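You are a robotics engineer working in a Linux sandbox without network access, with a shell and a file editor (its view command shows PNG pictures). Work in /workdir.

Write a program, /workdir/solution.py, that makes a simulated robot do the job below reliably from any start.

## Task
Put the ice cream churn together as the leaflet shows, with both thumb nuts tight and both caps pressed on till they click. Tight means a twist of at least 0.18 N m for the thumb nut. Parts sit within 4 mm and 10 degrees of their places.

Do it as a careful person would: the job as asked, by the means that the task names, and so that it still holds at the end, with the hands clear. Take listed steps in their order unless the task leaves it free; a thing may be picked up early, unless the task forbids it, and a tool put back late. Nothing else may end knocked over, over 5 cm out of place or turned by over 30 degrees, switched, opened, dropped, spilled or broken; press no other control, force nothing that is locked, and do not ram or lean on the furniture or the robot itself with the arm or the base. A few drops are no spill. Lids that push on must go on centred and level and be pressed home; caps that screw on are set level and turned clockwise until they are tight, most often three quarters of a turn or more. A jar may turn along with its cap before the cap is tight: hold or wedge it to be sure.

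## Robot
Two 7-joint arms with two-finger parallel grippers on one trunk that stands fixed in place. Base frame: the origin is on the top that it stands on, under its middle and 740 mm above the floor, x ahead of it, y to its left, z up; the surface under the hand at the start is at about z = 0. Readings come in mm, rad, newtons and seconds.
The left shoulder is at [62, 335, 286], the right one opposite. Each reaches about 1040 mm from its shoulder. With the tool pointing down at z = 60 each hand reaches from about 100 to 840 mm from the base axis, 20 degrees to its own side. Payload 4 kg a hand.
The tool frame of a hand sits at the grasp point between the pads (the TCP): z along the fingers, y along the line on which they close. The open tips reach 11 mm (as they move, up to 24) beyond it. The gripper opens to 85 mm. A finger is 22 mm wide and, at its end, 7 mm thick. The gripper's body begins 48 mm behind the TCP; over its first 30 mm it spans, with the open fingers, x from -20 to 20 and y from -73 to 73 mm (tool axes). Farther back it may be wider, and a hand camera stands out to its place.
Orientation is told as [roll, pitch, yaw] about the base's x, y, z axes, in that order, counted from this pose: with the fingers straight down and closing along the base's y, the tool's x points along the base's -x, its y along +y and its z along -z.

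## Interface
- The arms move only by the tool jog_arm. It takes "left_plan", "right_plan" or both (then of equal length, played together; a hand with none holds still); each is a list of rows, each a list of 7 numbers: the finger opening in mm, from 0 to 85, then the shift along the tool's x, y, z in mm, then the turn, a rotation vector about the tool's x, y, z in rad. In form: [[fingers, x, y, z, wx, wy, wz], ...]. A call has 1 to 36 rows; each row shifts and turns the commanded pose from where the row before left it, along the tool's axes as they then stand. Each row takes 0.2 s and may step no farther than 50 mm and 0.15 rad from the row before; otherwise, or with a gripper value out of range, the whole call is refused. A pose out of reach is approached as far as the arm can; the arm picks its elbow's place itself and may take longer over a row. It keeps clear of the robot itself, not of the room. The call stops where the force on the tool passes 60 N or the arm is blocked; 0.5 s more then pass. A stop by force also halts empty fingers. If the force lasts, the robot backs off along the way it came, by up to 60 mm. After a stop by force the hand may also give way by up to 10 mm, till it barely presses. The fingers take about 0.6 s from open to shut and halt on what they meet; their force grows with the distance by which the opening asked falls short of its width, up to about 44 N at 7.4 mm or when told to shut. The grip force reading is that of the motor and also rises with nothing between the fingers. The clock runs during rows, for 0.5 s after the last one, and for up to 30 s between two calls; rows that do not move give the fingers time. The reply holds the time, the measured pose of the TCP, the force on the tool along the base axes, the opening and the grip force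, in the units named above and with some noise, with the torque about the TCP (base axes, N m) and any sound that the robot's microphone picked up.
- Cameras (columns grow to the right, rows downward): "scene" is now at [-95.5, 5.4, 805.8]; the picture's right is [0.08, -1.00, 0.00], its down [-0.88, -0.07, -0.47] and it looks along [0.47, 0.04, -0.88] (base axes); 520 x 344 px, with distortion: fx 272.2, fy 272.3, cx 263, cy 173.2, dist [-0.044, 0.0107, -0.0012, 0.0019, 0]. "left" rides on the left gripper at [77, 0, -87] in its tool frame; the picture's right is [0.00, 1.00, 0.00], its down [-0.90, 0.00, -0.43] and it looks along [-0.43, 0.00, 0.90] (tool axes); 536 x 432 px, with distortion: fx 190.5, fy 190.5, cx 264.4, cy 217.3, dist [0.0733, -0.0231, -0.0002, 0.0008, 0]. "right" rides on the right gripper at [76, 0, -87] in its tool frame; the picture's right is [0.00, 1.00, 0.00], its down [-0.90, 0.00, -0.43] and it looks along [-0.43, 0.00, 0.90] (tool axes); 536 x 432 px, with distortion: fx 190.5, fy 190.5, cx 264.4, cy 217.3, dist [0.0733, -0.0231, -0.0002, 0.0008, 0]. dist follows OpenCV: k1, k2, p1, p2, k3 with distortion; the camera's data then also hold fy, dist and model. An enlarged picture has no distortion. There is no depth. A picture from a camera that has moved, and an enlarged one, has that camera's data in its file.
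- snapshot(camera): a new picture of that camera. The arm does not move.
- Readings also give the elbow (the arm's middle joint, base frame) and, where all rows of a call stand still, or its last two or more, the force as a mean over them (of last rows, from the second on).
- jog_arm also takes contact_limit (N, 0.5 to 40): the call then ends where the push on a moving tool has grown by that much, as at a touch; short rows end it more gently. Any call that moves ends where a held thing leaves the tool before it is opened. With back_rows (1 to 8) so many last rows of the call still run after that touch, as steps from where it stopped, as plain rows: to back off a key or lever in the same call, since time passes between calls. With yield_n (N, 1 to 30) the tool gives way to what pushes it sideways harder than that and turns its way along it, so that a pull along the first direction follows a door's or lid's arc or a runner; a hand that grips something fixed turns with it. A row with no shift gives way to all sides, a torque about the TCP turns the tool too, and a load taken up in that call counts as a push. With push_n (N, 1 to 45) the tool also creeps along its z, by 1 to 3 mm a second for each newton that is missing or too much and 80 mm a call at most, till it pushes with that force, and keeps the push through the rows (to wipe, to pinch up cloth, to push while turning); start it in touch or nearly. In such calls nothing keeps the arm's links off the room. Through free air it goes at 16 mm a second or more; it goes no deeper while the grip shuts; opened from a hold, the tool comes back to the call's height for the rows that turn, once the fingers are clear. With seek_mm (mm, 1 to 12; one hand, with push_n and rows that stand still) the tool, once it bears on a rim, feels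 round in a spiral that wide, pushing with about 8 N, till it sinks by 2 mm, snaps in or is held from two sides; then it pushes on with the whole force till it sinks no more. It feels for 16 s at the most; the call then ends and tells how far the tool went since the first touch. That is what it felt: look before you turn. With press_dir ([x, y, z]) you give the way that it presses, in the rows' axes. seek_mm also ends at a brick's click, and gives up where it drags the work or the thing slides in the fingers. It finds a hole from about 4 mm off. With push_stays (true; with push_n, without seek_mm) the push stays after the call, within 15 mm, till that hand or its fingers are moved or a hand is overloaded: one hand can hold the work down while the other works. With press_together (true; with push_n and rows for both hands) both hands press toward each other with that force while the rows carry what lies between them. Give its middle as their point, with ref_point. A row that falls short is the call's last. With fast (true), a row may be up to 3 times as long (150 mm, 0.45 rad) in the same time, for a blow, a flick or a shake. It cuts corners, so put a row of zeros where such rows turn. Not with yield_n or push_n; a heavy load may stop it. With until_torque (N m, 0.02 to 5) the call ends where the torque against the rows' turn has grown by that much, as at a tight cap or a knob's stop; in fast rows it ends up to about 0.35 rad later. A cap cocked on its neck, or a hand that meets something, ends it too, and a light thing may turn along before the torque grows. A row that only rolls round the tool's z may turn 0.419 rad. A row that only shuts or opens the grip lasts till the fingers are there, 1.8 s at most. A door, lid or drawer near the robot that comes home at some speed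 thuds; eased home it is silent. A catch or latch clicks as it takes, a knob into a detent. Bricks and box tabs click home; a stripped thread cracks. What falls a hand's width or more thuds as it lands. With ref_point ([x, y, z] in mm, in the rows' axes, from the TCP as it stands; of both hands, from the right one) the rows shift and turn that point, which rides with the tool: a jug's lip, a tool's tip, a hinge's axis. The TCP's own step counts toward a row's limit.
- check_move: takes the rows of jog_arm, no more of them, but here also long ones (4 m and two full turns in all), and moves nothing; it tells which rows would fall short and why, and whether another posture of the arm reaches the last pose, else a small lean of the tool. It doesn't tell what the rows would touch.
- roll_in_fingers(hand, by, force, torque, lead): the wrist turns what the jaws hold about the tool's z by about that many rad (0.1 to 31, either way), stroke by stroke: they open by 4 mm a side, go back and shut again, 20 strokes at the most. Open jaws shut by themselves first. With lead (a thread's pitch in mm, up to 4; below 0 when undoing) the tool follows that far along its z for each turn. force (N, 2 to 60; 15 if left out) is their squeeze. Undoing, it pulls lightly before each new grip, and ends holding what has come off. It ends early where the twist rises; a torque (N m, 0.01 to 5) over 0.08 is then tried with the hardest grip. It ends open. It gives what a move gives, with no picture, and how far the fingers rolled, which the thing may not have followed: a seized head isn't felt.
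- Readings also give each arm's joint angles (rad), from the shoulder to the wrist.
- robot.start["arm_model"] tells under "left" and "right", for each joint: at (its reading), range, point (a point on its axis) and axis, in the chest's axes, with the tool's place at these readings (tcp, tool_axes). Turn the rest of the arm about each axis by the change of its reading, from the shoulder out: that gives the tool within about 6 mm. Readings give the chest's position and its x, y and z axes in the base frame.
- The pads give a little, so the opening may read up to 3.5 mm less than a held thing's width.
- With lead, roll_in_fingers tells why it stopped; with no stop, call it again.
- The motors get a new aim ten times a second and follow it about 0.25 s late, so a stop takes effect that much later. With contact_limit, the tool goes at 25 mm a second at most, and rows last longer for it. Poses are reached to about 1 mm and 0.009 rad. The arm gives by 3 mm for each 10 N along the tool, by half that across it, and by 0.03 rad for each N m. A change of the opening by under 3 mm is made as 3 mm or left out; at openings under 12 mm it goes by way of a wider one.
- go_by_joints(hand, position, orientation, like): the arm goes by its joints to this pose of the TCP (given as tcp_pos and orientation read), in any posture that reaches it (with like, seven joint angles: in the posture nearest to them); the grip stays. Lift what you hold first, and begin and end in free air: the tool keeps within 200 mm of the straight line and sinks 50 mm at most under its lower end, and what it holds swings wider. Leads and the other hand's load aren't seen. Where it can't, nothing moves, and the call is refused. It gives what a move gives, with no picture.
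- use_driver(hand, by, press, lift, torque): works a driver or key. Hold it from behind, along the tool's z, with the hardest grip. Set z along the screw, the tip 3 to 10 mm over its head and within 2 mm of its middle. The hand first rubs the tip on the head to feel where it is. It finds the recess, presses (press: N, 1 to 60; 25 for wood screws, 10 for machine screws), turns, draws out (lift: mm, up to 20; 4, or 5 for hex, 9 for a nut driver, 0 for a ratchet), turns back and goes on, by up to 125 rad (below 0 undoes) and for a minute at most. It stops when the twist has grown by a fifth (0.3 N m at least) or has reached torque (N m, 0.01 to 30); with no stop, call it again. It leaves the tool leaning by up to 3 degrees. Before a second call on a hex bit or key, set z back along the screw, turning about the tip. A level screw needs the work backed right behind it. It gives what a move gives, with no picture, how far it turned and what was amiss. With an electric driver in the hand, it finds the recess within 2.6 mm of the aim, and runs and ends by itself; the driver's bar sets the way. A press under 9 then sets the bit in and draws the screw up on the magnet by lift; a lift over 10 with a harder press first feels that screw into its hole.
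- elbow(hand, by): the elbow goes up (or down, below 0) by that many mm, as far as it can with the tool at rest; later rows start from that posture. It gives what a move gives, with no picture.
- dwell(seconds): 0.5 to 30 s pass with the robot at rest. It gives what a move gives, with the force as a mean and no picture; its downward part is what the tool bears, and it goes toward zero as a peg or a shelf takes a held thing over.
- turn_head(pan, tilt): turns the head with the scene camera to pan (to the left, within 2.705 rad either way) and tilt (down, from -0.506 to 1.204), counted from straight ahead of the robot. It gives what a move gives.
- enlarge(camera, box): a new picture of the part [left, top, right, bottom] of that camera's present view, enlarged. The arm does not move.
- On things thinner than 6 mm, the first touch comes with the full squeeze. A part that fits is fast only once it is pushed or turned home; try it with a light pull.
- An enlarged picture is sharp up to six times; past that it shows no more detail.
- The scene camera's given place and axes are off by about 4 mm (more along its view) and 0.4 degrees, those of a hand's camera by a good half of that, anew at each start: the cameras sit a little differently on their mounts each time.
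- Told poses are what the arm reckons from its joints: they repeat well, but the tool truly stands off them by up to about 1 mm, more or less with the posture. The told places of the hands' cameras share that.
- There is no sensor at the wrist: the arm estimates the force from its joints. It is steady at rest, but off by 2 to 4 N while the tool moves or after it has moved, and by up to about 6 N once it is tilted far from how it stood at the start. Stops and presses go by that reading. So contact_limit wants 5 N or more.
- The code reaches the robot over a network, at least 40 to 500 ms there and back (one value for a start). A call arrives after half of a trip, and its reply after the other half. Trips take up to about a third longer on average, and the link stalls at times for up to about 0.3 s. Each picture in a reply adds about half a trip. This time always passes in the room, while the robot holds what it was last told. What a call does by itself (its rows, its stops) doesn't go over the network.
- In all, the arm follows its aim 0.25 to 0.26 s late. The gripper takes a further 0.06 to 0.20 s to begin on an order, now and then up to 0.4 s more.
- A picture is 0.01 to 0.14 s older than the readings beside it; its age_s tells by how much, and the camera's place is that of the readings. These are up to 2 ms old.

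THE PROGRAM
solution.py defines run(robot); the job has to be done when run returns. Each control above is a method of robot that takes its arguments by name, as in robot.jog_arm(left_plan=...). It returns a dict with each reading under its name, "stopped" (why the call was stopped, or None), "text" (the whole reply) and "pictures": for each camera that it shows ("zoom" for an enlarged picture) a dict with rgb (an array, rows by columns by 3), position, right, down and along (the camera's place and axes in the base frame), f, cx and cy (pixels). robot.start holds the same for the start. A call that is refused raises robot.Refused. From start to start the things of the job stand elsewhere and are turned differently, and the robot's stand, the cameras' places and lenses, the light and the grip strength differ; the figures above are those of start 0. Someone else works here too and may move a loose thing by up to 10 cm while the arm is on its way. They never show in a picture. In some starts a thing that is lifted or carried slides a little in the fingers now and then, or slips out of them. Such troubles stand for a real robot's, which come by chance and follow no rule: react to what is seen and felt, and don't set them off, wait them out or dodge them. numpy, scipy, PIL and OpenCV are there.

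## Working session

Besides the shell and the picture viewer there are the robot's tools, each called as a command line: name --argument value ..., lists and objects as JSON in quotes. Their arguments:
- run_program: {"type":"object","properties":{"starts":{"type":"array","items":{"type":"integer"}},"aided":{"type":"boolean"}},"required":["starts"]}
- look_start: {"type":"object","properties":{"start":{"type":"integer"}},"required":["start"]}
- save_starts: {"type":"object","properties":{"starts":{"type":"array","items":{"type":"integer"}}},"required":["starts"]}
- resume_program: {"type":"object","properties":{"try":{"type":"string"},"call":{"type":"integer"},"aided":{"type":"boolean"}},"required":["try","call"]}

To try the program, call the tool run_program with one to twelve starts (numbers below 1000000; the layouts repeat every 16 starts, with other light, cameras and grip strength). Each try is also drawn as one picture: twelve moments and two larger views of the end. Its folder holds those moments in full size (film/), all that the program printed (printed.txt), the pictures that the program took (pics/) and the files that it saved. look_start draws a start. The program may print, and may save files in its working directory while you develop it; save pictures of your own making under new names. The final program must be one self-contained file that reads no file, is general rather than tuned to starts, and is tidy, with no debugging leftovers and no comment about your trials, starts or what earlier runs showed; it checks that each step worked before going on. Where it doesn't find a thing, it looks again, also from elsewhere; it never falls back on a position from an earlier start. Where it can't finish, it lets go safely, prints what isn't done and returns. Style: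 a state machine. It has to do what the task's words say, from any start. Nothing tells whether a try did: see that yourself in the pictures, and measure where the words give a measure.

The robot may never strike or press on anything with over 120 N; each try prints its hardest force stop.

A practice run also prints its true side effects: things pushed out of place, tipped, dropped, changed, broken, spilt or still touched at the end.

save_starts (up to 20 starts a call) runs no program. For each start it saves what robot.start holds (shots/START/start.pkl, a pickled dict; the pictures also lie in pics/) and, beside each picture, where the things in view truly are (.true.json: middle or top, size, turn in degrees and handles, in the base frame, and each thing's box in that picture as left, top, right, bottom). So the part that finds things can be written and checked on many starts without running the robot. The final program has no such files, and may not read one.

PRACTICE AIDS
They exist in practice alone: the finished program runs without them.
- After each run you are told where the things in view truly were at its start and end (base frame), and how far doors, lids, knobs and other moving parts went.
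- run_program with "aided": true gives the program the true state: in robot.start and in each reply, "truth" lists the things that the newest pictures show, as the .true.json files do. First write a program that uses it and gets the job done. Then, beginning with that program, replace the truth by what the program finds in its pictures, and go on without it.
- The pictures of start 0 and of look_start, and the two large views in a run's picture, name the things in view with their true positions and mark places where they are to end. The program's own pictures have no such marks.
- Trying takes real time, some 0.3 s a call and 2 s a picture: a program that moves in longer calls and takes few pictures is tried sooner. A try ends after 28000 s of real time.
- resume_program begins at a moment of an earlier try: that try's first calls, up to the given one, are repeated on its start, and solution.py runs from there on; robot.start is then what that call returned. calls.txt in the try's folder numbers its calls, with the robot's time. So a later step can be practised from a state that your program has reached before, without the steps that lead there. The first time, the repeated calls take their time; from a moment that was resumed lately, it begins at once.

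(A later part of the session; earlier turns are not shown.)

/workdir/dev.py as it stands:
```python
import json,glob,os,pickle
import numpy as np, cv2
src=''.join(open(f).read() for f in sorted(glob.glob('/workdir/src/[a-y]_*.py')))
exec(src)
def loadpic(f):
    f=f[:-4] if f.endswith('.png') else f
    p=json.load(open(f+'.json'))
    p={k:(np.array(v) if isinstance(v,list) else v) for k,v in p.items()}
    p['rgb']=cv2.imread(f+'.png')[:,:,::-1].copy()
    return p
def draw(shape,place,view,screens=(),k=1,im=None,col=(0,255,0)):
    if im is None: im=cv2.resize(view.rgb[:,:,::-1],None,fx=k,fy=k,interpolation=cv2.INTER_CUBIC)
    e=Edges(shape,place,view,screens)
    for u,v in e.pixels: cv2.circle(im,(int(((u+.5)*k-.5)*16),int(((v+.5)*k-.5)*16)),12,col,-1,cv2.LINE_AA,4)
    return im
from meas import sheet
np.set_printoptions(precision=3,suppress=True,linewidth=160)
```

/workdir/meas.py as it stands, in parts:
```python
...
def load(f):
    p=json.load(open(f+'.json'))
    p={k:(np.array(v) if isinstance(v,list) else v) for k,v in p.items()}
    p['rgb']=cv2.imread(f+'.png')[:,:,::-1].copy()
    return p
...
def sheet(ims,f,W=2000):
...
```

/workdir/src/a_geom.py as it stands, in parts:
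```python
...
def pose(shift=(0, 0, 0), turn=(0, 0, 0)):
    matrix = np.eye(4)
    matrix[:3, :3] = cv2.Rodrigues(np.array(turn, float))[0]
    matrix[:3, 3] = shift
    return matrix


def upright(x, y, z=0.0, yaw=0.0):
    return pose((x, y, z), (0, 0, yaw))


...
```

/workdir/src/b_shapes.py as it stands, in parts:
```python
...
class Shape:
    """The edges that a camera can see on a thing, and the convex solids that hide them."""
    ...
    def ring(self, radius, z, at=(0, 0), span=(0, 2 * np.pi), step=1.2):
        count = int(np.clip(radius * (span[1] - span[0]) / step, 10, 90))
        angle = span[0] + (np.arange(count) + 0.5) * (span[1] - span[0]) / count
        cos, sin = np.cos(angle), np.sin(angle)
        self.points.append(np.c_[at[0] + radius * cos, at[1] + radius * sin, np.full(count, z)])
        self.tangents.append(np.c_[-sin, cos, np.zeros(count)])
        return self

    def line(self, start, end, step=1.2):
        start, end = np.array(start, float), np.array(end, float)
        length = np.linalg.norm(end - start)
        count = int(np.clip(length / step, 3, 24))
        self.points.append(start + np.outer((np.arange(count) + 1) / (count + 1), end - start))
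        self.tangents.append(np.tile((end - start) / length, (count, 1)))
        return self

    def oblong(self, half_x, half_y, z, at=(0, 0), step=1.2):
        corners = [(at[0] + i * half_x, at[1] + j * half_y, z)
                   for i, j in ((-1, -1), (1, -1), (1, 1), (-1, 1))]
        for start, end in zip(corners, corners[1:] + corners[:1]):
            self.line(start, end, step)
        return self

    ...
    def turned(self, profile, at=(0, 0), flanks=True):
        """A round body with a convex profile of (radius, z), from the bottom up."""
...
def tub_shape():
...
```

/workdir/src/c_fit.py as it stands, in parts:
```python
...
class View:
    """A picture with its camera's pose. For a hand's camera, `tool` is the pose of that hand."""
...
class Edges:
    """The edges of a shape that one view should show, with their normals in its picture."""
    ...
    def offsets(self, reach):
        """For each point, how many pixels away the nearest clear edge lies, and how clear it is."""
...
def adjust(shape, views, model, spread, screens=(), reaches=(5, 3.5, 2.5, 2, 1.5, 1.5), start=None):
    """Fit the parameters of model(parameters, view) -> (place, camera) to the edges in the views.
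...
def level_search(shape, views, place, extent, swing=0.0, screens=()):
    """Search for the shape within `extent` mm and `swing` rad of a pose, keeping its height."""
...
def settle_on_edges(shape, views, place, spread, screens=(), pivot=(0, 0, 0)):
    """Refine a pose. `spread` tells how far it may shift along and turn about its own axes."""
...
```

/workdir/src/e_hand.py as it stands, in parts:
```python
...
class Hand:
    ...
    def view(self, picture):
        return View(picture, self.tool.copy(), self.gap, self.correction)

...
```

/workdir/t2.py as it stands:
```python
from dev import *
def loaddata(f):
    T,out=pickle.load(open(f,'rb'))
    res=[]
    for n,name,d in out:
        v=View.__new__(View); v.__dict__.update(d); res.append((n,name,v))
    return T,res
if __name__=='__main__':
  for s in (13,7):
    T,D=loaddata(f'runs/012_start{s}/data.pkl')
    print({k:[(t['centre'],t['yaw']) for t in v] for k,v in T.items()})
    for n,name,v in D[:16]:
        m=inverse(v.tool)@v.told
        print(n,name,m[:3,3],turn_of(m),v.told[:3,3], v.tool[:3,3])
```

```bash
cd /workdir && cat > t3.py <<'EOF'
from t2 import *
import time
def calib(views,tp):
    def model(v,view):
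        return tp@upright(v[0],v[1],0,v[2]), view.told@pose(v[3:6],v[6:9])
    sh=tub_shape()
    spread=[3,3,.02,3,3,3,.006,.006,.006]
    vals,share=adjust(sh,views,model,spread,reaches=(20,14,10,7,5,3.5,2.5,2,1.5,1.5))
    return vals,share,model
if __name__=='__main__':
  for s in (13,7):
    T,D=loaddata(f'runs/012_start{s}/data.pkl')
    t=T['churn tub'][0]; tp=upright(*t['centre'][:2],0,np.radians(t['yaw']))
    for hand in ('right','left'):
        views=[v for n,name,v in D if n==hand and name=='tub']
        t0=time.time()
        vals,share,model=calib(views,tp)
        print(s,hand,vals[:2],np.degrees(vals[2]),vals[3:6],np.degrees(vals[6:]),share,time.time()-t0)
        ims=[]
        for v in views:
            place,cam=model(vals,v); v.camera=cam
            p2,sh=settle_on_edges(tub_shape(),[v],place,[1,1,.001,1e-5,1e-5,1e-5])
            print('   ',(p2-place)[:3,3],round(sh,2))
            ims.append(draw(tub_shape(),place,v))
        if s==13 and hand=='left': sheet(ims,4,'pics/cal.png') if False else cv2.imwrite('pics/cal.png',np.vstack([np.hstack([cv2.resize(i,(536,432)) for i in ims[k:k+3]]) for k in (0,3)]))
EOF
python3 t3.py; cat meas.py
```

```text
13 right [-0.426  0.884] 0.1146331861465304 [-0.432 -0.406 -3.149] [0.191 0.104 0.076] 0.48657817 0.28630995750427246
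    [-0.054 -0.007 -0.   ] 0.53
    [0.122 0.    0.   ] 0.54
    [-0.152 -0.232 -0.   ] 0.56
    [-0.058 -0.031  0.   ] 0.54
    [ 0.405 -0.042 -0.   ] 0.67
    [-0.015  0.045  0.   ] 0.53
    [-0.099  0.092 -0.   ] 0.46
    [-0.247 -0.178 -0.   ] 0.45
13 left [ 0.911 -0.878] -0.13575399010787037 [-0.516 -1.493  1.478] [ 0.178 -0.062  0.004] 0.5196421 0.19975566864013672
    [ 0.03   0.182 -0.   ] 0.57
    [ 0.02 -0.04  0.  ] 0.53
    [ 0.028  0.113 -0.   ] 0.66
    [-0.013 -0.003  0.   ] 0.51
    [ 0.012 -0.092 -0.   ] 0.47
    [ 0.096  0.096 -0.   ] 0.39
    [0.041 0.046 0.   ] 0.5
    [-0.058  0.092 -0.   ] 0.57
7 right [-0.07   0.428] -0.2885697160461076 [-1.206  1.623  1.884] [-0.001  0.009  0.034] 0.48778015 0.18392467498779297
    [-0.097  0.072 -0.   ] 0.54
    [0.126 0.072 0.   ] 0.6
    [-0.29  -0.198 -0.   ] 0.71
    [0.331 0.328 0.   ] 0.53
    [ 0.149  0.092 -0.   ] 0.74
    [-0.251 -0.228  0.   ] 0.54
    [ 0.013 -0.087 -0.   ] 0.51
    [0.45  0.292 0.   ] 0.49
7 left [ 0.273 -0.488] -0.2857320589115705 [-1.148  0.259  0.161] [-0.311  0.81   0.359] 0.373764 0.19947195053100586
    [-0.611  0.295 -0.   ] 0.79
    [-0.006  0.133 -0.   ] 0.32
    [ 0.067  0.048 -0.   ] 0.63
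    [-0.082 -0.11  -0.   ] 0.53
    [ 0.243 -0.299 -0.   ] 0.35
    [ 0.563 -0.84  -0.   ] 0.6
    [-0.015 -0.017 -0.   ] 0.54
    [ 0.155 -0.154  0.   ] 0.63
import json, numpy as np, cv2
from lib0 import proj
def load(f):
    p=json.load(open(f+'.json'))
    p={k:(np.array(v) if isinstance(v,list) else v) for k,v in p.items()}
    p['rgb']=cv2.imread(f+'.png')[:,:,::-1].copy()
    return p
def ortho(p,o,e1,e2,r1,r2,s,grid=5):
    # image x along e1 in r1, image y (up) along e2
    a=np.arange(r1[0],r1[1],1/s); b=np.arange(r2[1],r2[0],-1/s)
    A,B=np.meshgrid(a,b)
    X=np.array(o,float)+A[...,None]*np.array(e1,float)+B[...,None]*np.array(e2,float)
    uv=proj(p,X).astype(np.float32)
    im=cv2.remap(p['rgb'],uv[...,0],uv[...,1],cv2.INTER_CUBIC)[:,:,::-1].copy()
    ov=im.copy()
    for t in range(int(np.ceil(r1[0]/grid))*grid,int(r1[1])+1,grid):
        x=int(round((t-r1[0])*s)); cv2.line(ov,(x,0),(x,im.shape[0]),(0,255,0),1)
        if t%(2*grid)==0: cv2.putText(im,str(t),(x+1,10),0,0.35,(0,255,255),1);cv2.putText(ov,str(t),(x+1,10),0,0.35,(0,255,255),1)
    for t in range(int(np.ceil(r2[0]/grid))*grid,int(r2[1])+1,grid):
        y=int(round((r2[1]-t)*s)); cv2.line(ov,(0,y),(im.shape[1],y),(0,255,0),1)
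        if t%(2*grid)==0: cv2.putText(im,str(t),(1,y-1),0,0.35,(0,255,255),1);cv2.putText(ov,str(t),(1,y-1),0,0.35,(0,255,255),1)
    return cv2.addWeighted(im,.7,ov,.3,0)
def top(p,c,yaw,r1,r2,s,grid=5):
    t=np.radians(yaw); return ortho(p,c,[np.cos(t),np.sin(t),0],[-np.sin(t),np.cos(t),0],r1,r2,s,grid)
def side(p,c,yaw,r1,r2,s,grid=5):
    if yaw is None:
        d=np.array(c)-p['position']; yaw=np.degrees(np.arctan2(d[1],d[0]))-90
    t=np.radians(yaw); return ortho(p,[c[0],c[1],0],[np.cos(t),np.sin(t),0],[0,0,1],r1,r2,s,grid)
def sheet(ims,f,W=2000):
    rows=[];cur=[];w=0
    for i in ims:
        if w+i.shape[1]>W and cur: rows.append(cur);cur=[];w=0
        cur.append(i);w+=i.shape[1]+4
    rows.append(cur)
    H=sum(max(i.shape[0] for i in r)+4 for r in rows); W=max(sum(i.shape[1]+4 for i in r) for r in rows)
    out=np.zeros((H,W,3),np.uint8);y=0
    for r in rows:
        x=0
        for i in r: out[y:y+i.shape[0],x:x+i.shape[1]]=i;x+=i.shape[1]+4
        y+=max(i.shape[0] for i in r)+4
    cv2.imwrite(f,out)
def ray(p,u,v):
    d=p['right']*(u-p['cx'])/p['f']+p['down']*(v-p['cy'])/p['f']+p['along']; return d/np.linalg.norm(d)
def tri(*obs):
    A=np.zeros((3,3));b=np.zeros(3)
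    for p,u,v in obs:
        d=ray(p,u,v);M=np.eye(3)-np.outer(d,d);A+=M;b+=M@p['position']
    return np.linalg.solve(A,b)
```

View /workdir/pics/cal.png

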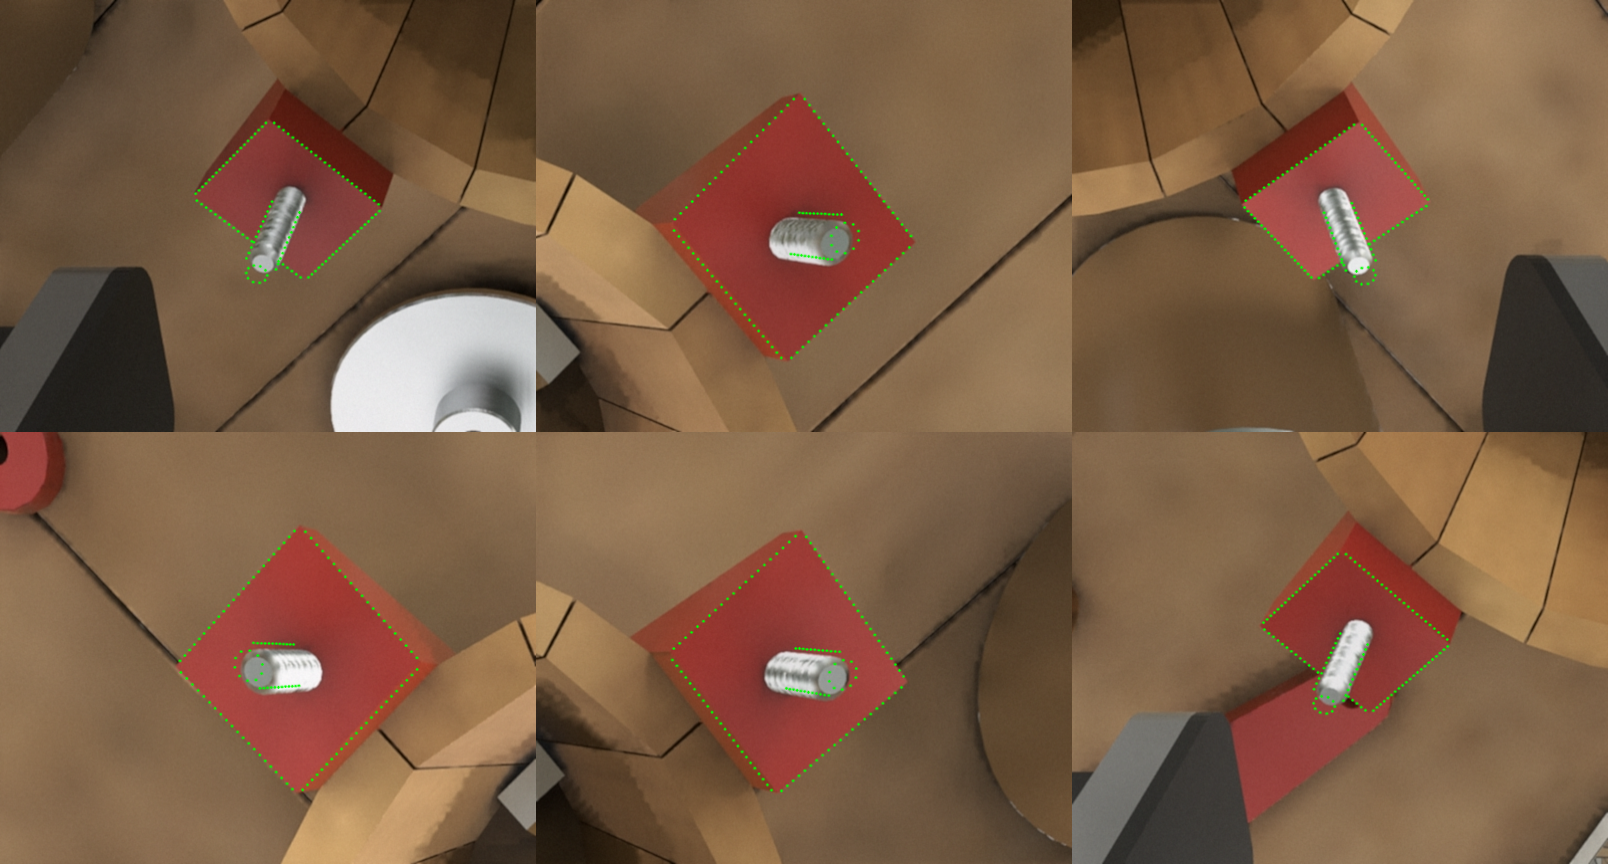

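```bash
cd /workdir && cat > dims.py <<'EOF'
from dev import *
def loaddata(f):
    T,out=pickle.load(open(f,'rb'))
    res=[]
    for n,name,d in out:
        v=View.__new__(View); v.__dict__.update(d); res.append((n,name,v))
    return T,res
def joint(items,x0,spread,reaches=(8,6,4,3,2.5,2,1.5,1.5,1.5),prior=None):
    """items: list of (view, f) with f(x)->(shape,place,camera[,screens]), idx list"""
    x=np.array(x0,float); spread=np.array(spread,float); prior=x.copy() if prior is None else np.array(prior,float)
    for reach in reaches:
        A=np.diag(spread**-2); b=-(x-prior)/spread**2; conf=tot=0; res=[]
        for view,f,idx in items:
            r=f(x); e=Edges(r[0],r[1],view,r[3] if len(r)>3 else (),r[2])
            if len(e.points)<6: continue
            off,cl=e.offsets(reach); J=np.zeros((len(off),len(x))); ok=True
            for k in idx:
                for eps in (1e-4,-1e-4,1e-6,-1e-6):
                    y=x.copy(); y[k]+=eps*spread[k]; r=f(y); e2=Edges(r[0],r[1],view,r[3] if len(r)>3 else (),r[2])
                    if len(e2.points)==len(e.points) and np.abs(e2.pixels-e.pixels).max()<.5: break
                else: ok=False; break
                J[:,k]=((e2.pixels-e.pixels)*e.normals).sum(1)/(eps*spread[k])
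            if not ok: continue
            w=.5*cl/(1+(off/(.5*reach))**2)
            A+=J.T@(J*w[:,None]); b+=J.T@(w*off); conf+=(cl*(abs(off)<1.2)).sum(); tot+=len(off)
        x+=np.linalg.solve(A,b)
    return x,np.sqrt(np.diag(np.linalg.inv(A))),conf/tot
EOF
cat > t4.py <<'EOF'
from dims import *
def tubs(d):
    eo,ex,ey,ez,so,sr,tr,ch=d
    shape=Shape()
    for sign in (-1,1):
        at=(sign*so,0)
        shape.oblong(ex,ey,ez,(sign*eo,0)).ring(tr,162,at)
        shape.turned([(sr,ez),(sr,162-ch),(tr,162)],at)
    return shape
d0=[100,13,15,138,100,3,2,1.5]; sp=[1,1,1,2,1,.3,.3,.01]
items=[];x0=list(d0);keys=[]
for s in (13,7):
    T,D=loaddata(f'runs/012_start{s}/data.pkl')
    t=T['churn tub'][0]; tp=upright(*t['centre'][:2],0,np.radians(t['yaw']))
    for hand in ('right','left'):
        k=len(x0); x0+=[0]*9; sp+=[3,3,.02,3,3,3,.006,.006,.006]; keys.append((s,hand,k))
        for n,name,v in D:
            if n==hand and name=='tub':
                items.append((v,(lambda x,k=k,tp=tp,v=v:(tubs(x[:8]),tp@upright(x[k],x[k+1],0,x[k+2]),v.told@pose(x[k+3:k+6],x[k+6:k+9]))),list(range(8))+list(range(k,k+9))))
x,sd,sh=joint(items,x0,sp,(30,25,20,14,10,8,6,4,3,2.5,2,1.5,1.5))
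print(x[:8],sd[:8],sh)
for s,h,k in keys: print(s,h,x[k:k+2],x[k+3:k+6],np.degrees(x[k+6:k+9]),sd[k+3:k+6])
ims=[]
for v,f,idx in items[::3]:
    r=f(x); v.camera=r[2]; ims.append(draw(r[0],r[1],v))
sheet(ims,'pics/cal.png',2200)
pickle.dump({(s,h):pose(x[k+3:k+6],x[k+6:k+9]) for s,h,k in keys},open('cal012.pkl','wb'))
EOF
time python3 t4.py
```

```text
[100.232  12.777  15.034 137.949  99.02    3.03    1.984   1.5  ] [0.463 0.06  0.07  0.131 0.457 0.017 0.019 0.01 ] 0.8539791
13 right [-0.412  0.893] [-0.984 -0.227 -5.177] [0.029 0.216 0.114] [0.477 0.188 1.07 ]
13 left [ 0.94  -0.861] [-0.291 -1.01  -0.524] [ 0.08  -0.119  0.021] [0.471 0.172 1.051]
7 right [0.181 0.408] [-2.006  1.857  0.532] [-0.142  0.183  0.111] [0.436 0.177 1.042]
7 left [ 0.253 -0.568] [ 1.623  4.12  -1.033] [0.212 0.366 0.143] [0.452 0.19  1.055]
real	0m10.047s
user	0m10.111s
sys	0m0.136s
```

View /workdir/pics/cal.png

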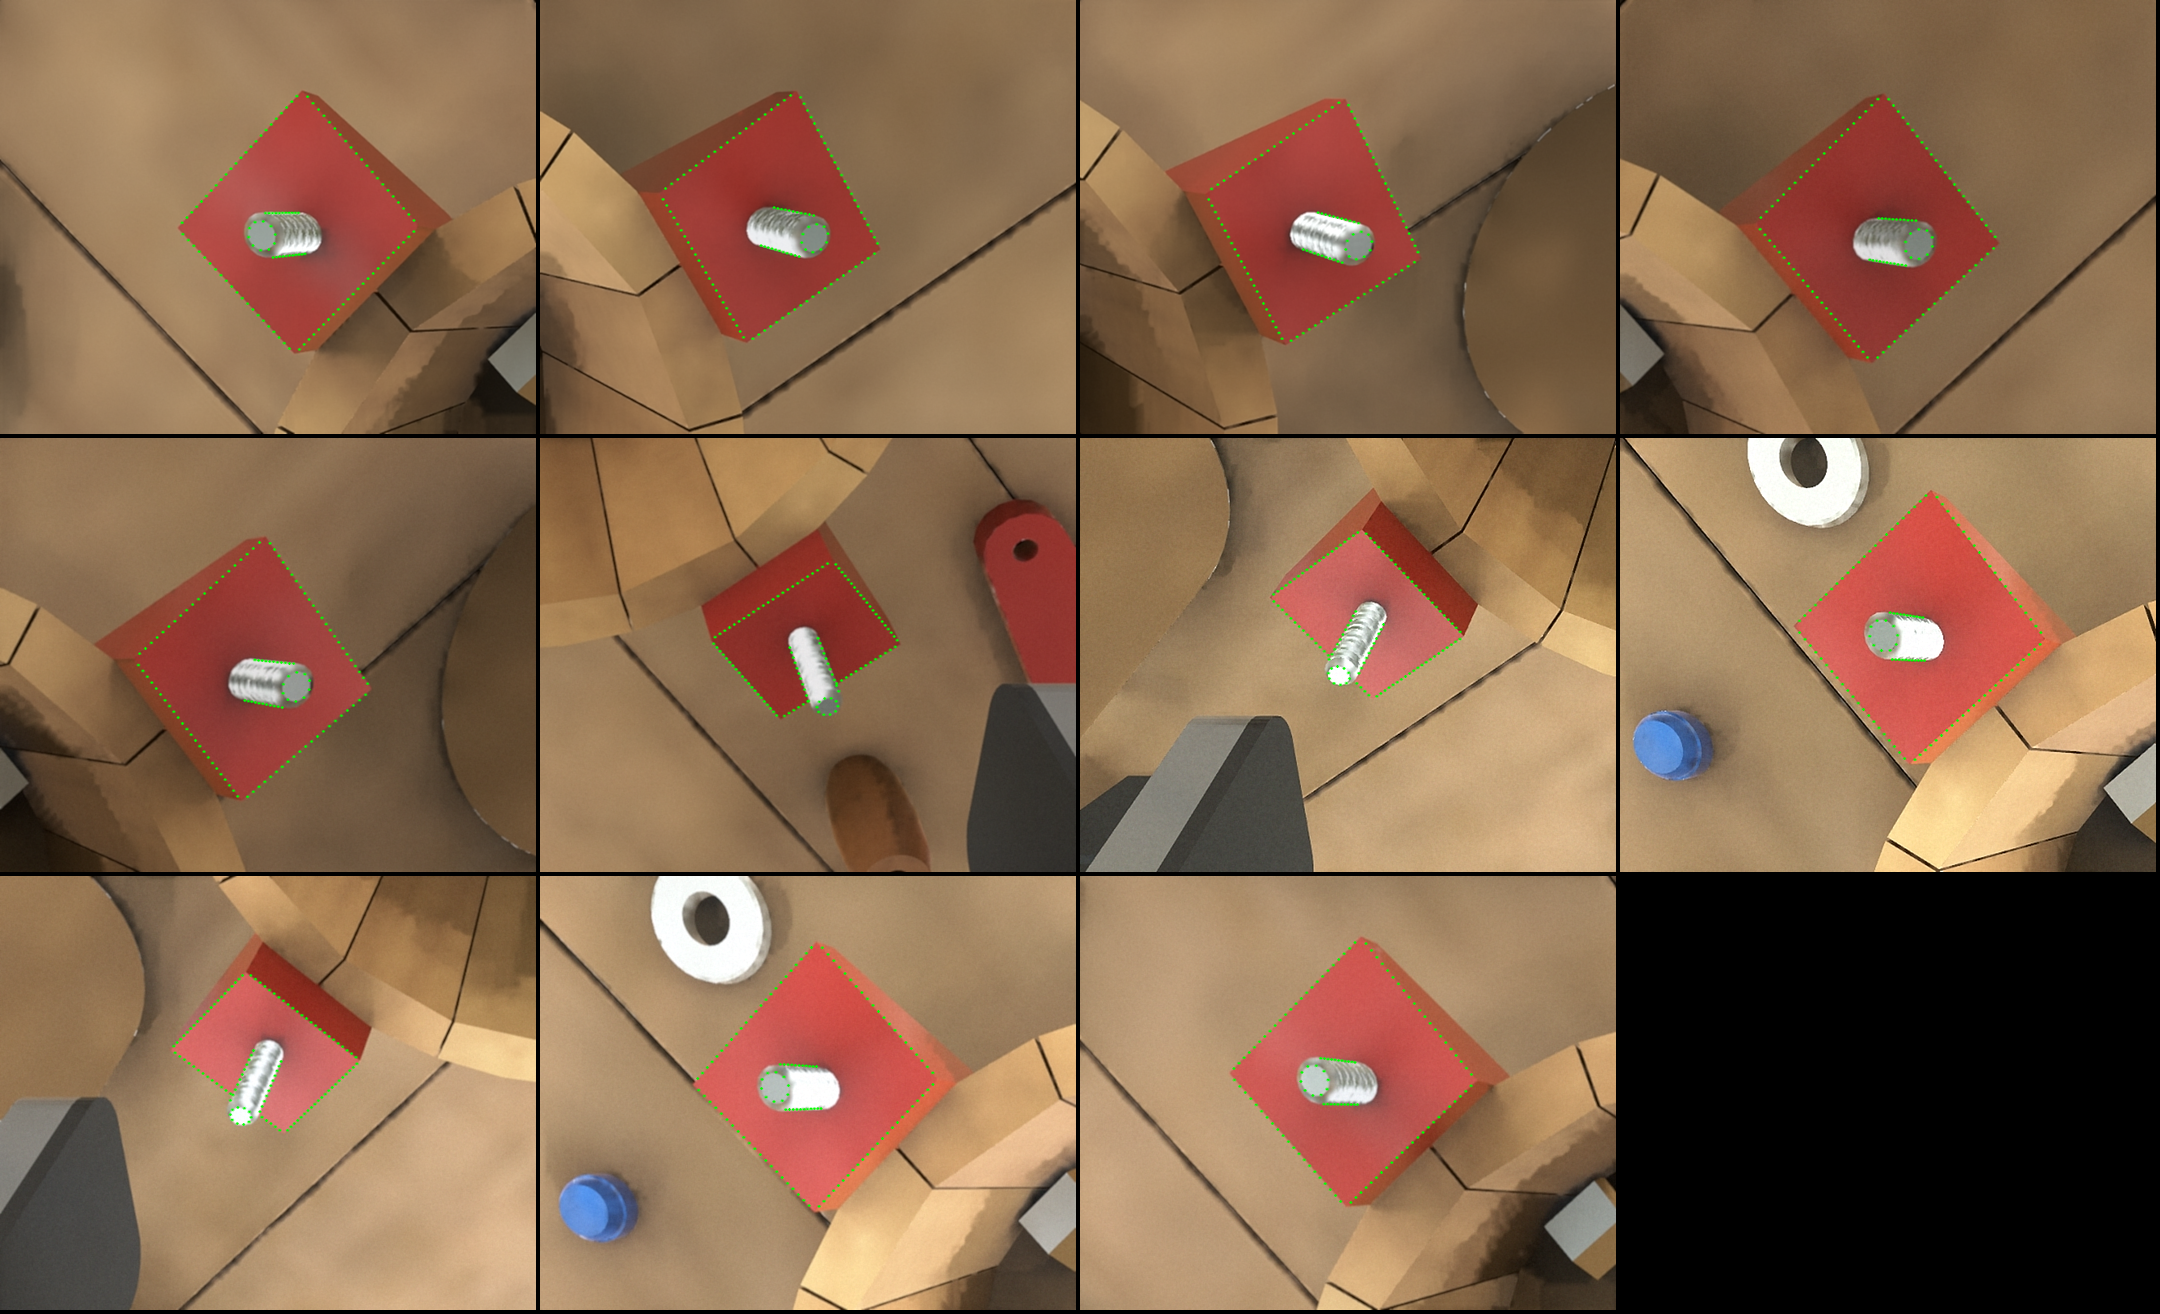

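```bash
cd /workdir && cat > t5.py <<'EOF'
from dims import *
import sys
cal=pickle.load(open('cal012.pkl','rb'))
def can(d):
    return Shape().ring(d[0],d[2]).ring(d[1],d[2]).turned([(d[1],0),(d[1],d[2])],flanks=False)
def lid(d):
    return Shape().ring(d[0],25,step=.7).ring(d[1],25).ring(d[2],d[3],step=5).turned([(15,8),(15,25)],flanks=False)
def collar(d):
    return Shape().ring(d[0],d[3],step=.7).ring(d[1],d[3]).ring(d[2],d[3]-.7).ring(d[2],.7).turned([(d[2],0),(d[2],d[3]-.7),(d[1],d[3])])
def nut(d):
    return Shape().ring(d[0],16,step=.5).ring(d[1],16).ring(d[2],d[3]).ring(d[2],d[4]).turned([(d[2],d[4]),(d[2],d[3]),(d[1],16)])
def crank(d):
    sx,sy,top,r1,r2,po,pr,ch=d
    s=Shape().oblong(sx,sy,top,step=.6).ring(r1,top,span=(np.pi/2,1.5*np.pi)).ring(r2,top,(po,0),(-np.pi/2,np.pi/2))
    for side in (-1,1): s.line((0,side*r1,top),(po,side*r2,top),3)
    s.ring(pr,74,(po,0)).turned([(4,top),(4,74-ch),(pr,74)],(po,0))
    return s
def grip(d):
    return Shape().ring(d[0],50,step=.6).ring(d[1],50).turned([(d[1],0),(d[2],8),(d[3],25),(d[2],42),(d[1],50)])
def cap(h):
  def f(d):
    return Shape().ring(d[0],h,step=.8).ring(d[1],d[2]).ring(d[1],d[3]).turned([(d[1],0),(d[1],d[2]),(d[0],h)])
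  return f
def bridge(d):
    hc,he,so,re,w,top=d
    s=Shape().ring(hc,top)
    for sign in (-1,1):
        at=(sign*so,0)
        s.ring(he,top,at).ring(re,top,at,(-sign*np.pi/2,np.pi-sign*np.pi/2),2.5)
        for side in (-1,1): s.line((0,side*w,top),(at[0],side*re,top),5)
    return s
M={'cream can':(can,[46,48.5,106],[2,2,.5]),'can lid':(lid,[6.2,14.3,52,8],[.5,.5,1,2]),'bearing collar':(collar,[5.6,12.3,13,8],[.5,.5,.3,.5]),
 'thumb nut':(nut,[3.4,12.2,13.2,15.2,3.5],[.5,.5,.5,1,2]),'crank arm':(crank,[4.25,2.75,14,13,10,68,1.5,4],[.5,.5,2,.5,1,1,.5,1]),
 'crank grip':(grip,[4.6,10.5,13,14],[.5,.5,.5,.5]),'shaft cap':(cap(18),[8.3,11,12,1],[.5,.5,3,2]),'grip cap':(cap(16),[6,8,11,1],[.5,.5,3,2]),
 'bridge bar':(bridge,[6.2,3.9,99,13,21,10],[.5,.5,1,.5,1,1])}
ims=[]
for name,(fn,d0,sp) in M.items():
    x0=list(d0); sp=list(sp); nd=len(d0); items=[]; ks=[]
    for s in (13,7):
        T,D=loaddata(f'runs/012_start{s}/data.pkl'); t=T[name][0]
        tp=upright(*t['centre'][:2],0,np.radians(t['yaw']))
        if name=='crank arm': tp=tp@upright(-32,0)
        vs=[]
        for n,nm,v in D:
            if nm==name: v.camera=v.told@cal[s,n]; vs.append(v)
        tp=level_search(fn(d0),vs,tp,3,.03 if name in('crank arm','bridge bar') else 0)
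        k=len(x0); x0+=[0,0,0,0]; sp+=[1,1,.01,.3]; ks.append((k,tp,t))
        for v in vs: items.append((v,(lambda x,k=k,tp=tp,v=v:(fn(x[:nd]),tp@upright(x[k],x[k+1],x[k+3],x[k+2]),v.camera)),list(range(nd))+[k,k+1,k+2,k+3]))
    x,sd,sh=joint(items,x0,sp,(10,8,6,4,3,2.5,2,1.5,1.5))
    print(name,x[:nd],round(sh,2),[((tp@upright(x[k],x[k+1],x[k+3]))[:3,3]-np.r_[t['centre'][:2],0]) for k,tp,t in ks])
    for v,f,idx in items[:3]+items[4:5]:
        r=f(x); ims.append(draw(r[0],r[1],v))
sheet(ims[:16],'pics/a.png',2200); sheet(ims[16:],'pics/b.png',2200)
EOF
time python3 t5.py
```

```text
cream can [ 46.912  49.513 105.486] 0.73 [array([-0.703, -0.288, -0.068]), array([ 0.001,  0.586, -0.117])]
can lid [ 6.05  14.485 51.919  9.324] 0.75 [array([ 0.067, -0.077,  0.148]), array([ 0.204,  0.273, -0.107])]
bearing collar [ 5.445 12.957 12.978  7.808] 0.75 [array([1.63 , 0.411, 0.283]), array([-0.122, -0.69 ,  0.533])]
thumb nut [ 3.299 12.158 13.158 14.94   4.728] 0.64 [array([1.371, 0.124, 0.226]), array([0.156, 0.065, 0.25 ])]
crank arm [ 4.052  2.571 14.734 12.951  9.997 65.874  1.531  4.   ] 0.9 [array([-25.986, -15.943,   0.154]), array([24.269, 20.302,  0.27 ])]
crank grip [ 4.484 10.469 12.925 13.918] 0.63 [array([ 1.277, -0.251,  0.321]), array([ 0.792, -0.947,  0.585])]
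shaft cap [ 8.289 10.985 11.321  1.895] 0.51 [array([ 0.906, -0.161, -1.033]), array([ 0.889, -0.282, -0.849])]
grip cap [6.049 8.047 9.391 2.083] 0.7 [array([ 1.176, -0.108, -1.093]), array([ 0.721, -0.35 , -0.858])]
bridge bar [ 5.911  3.55  99.016 12.886 21.176  9.656] 0.92 [array([0.864, 0.232, 0.222]), array([ 0.57 , -0.674, -0.253])]
real	0m6.102s
user	0m6.111s
sys	0m0.229s
```

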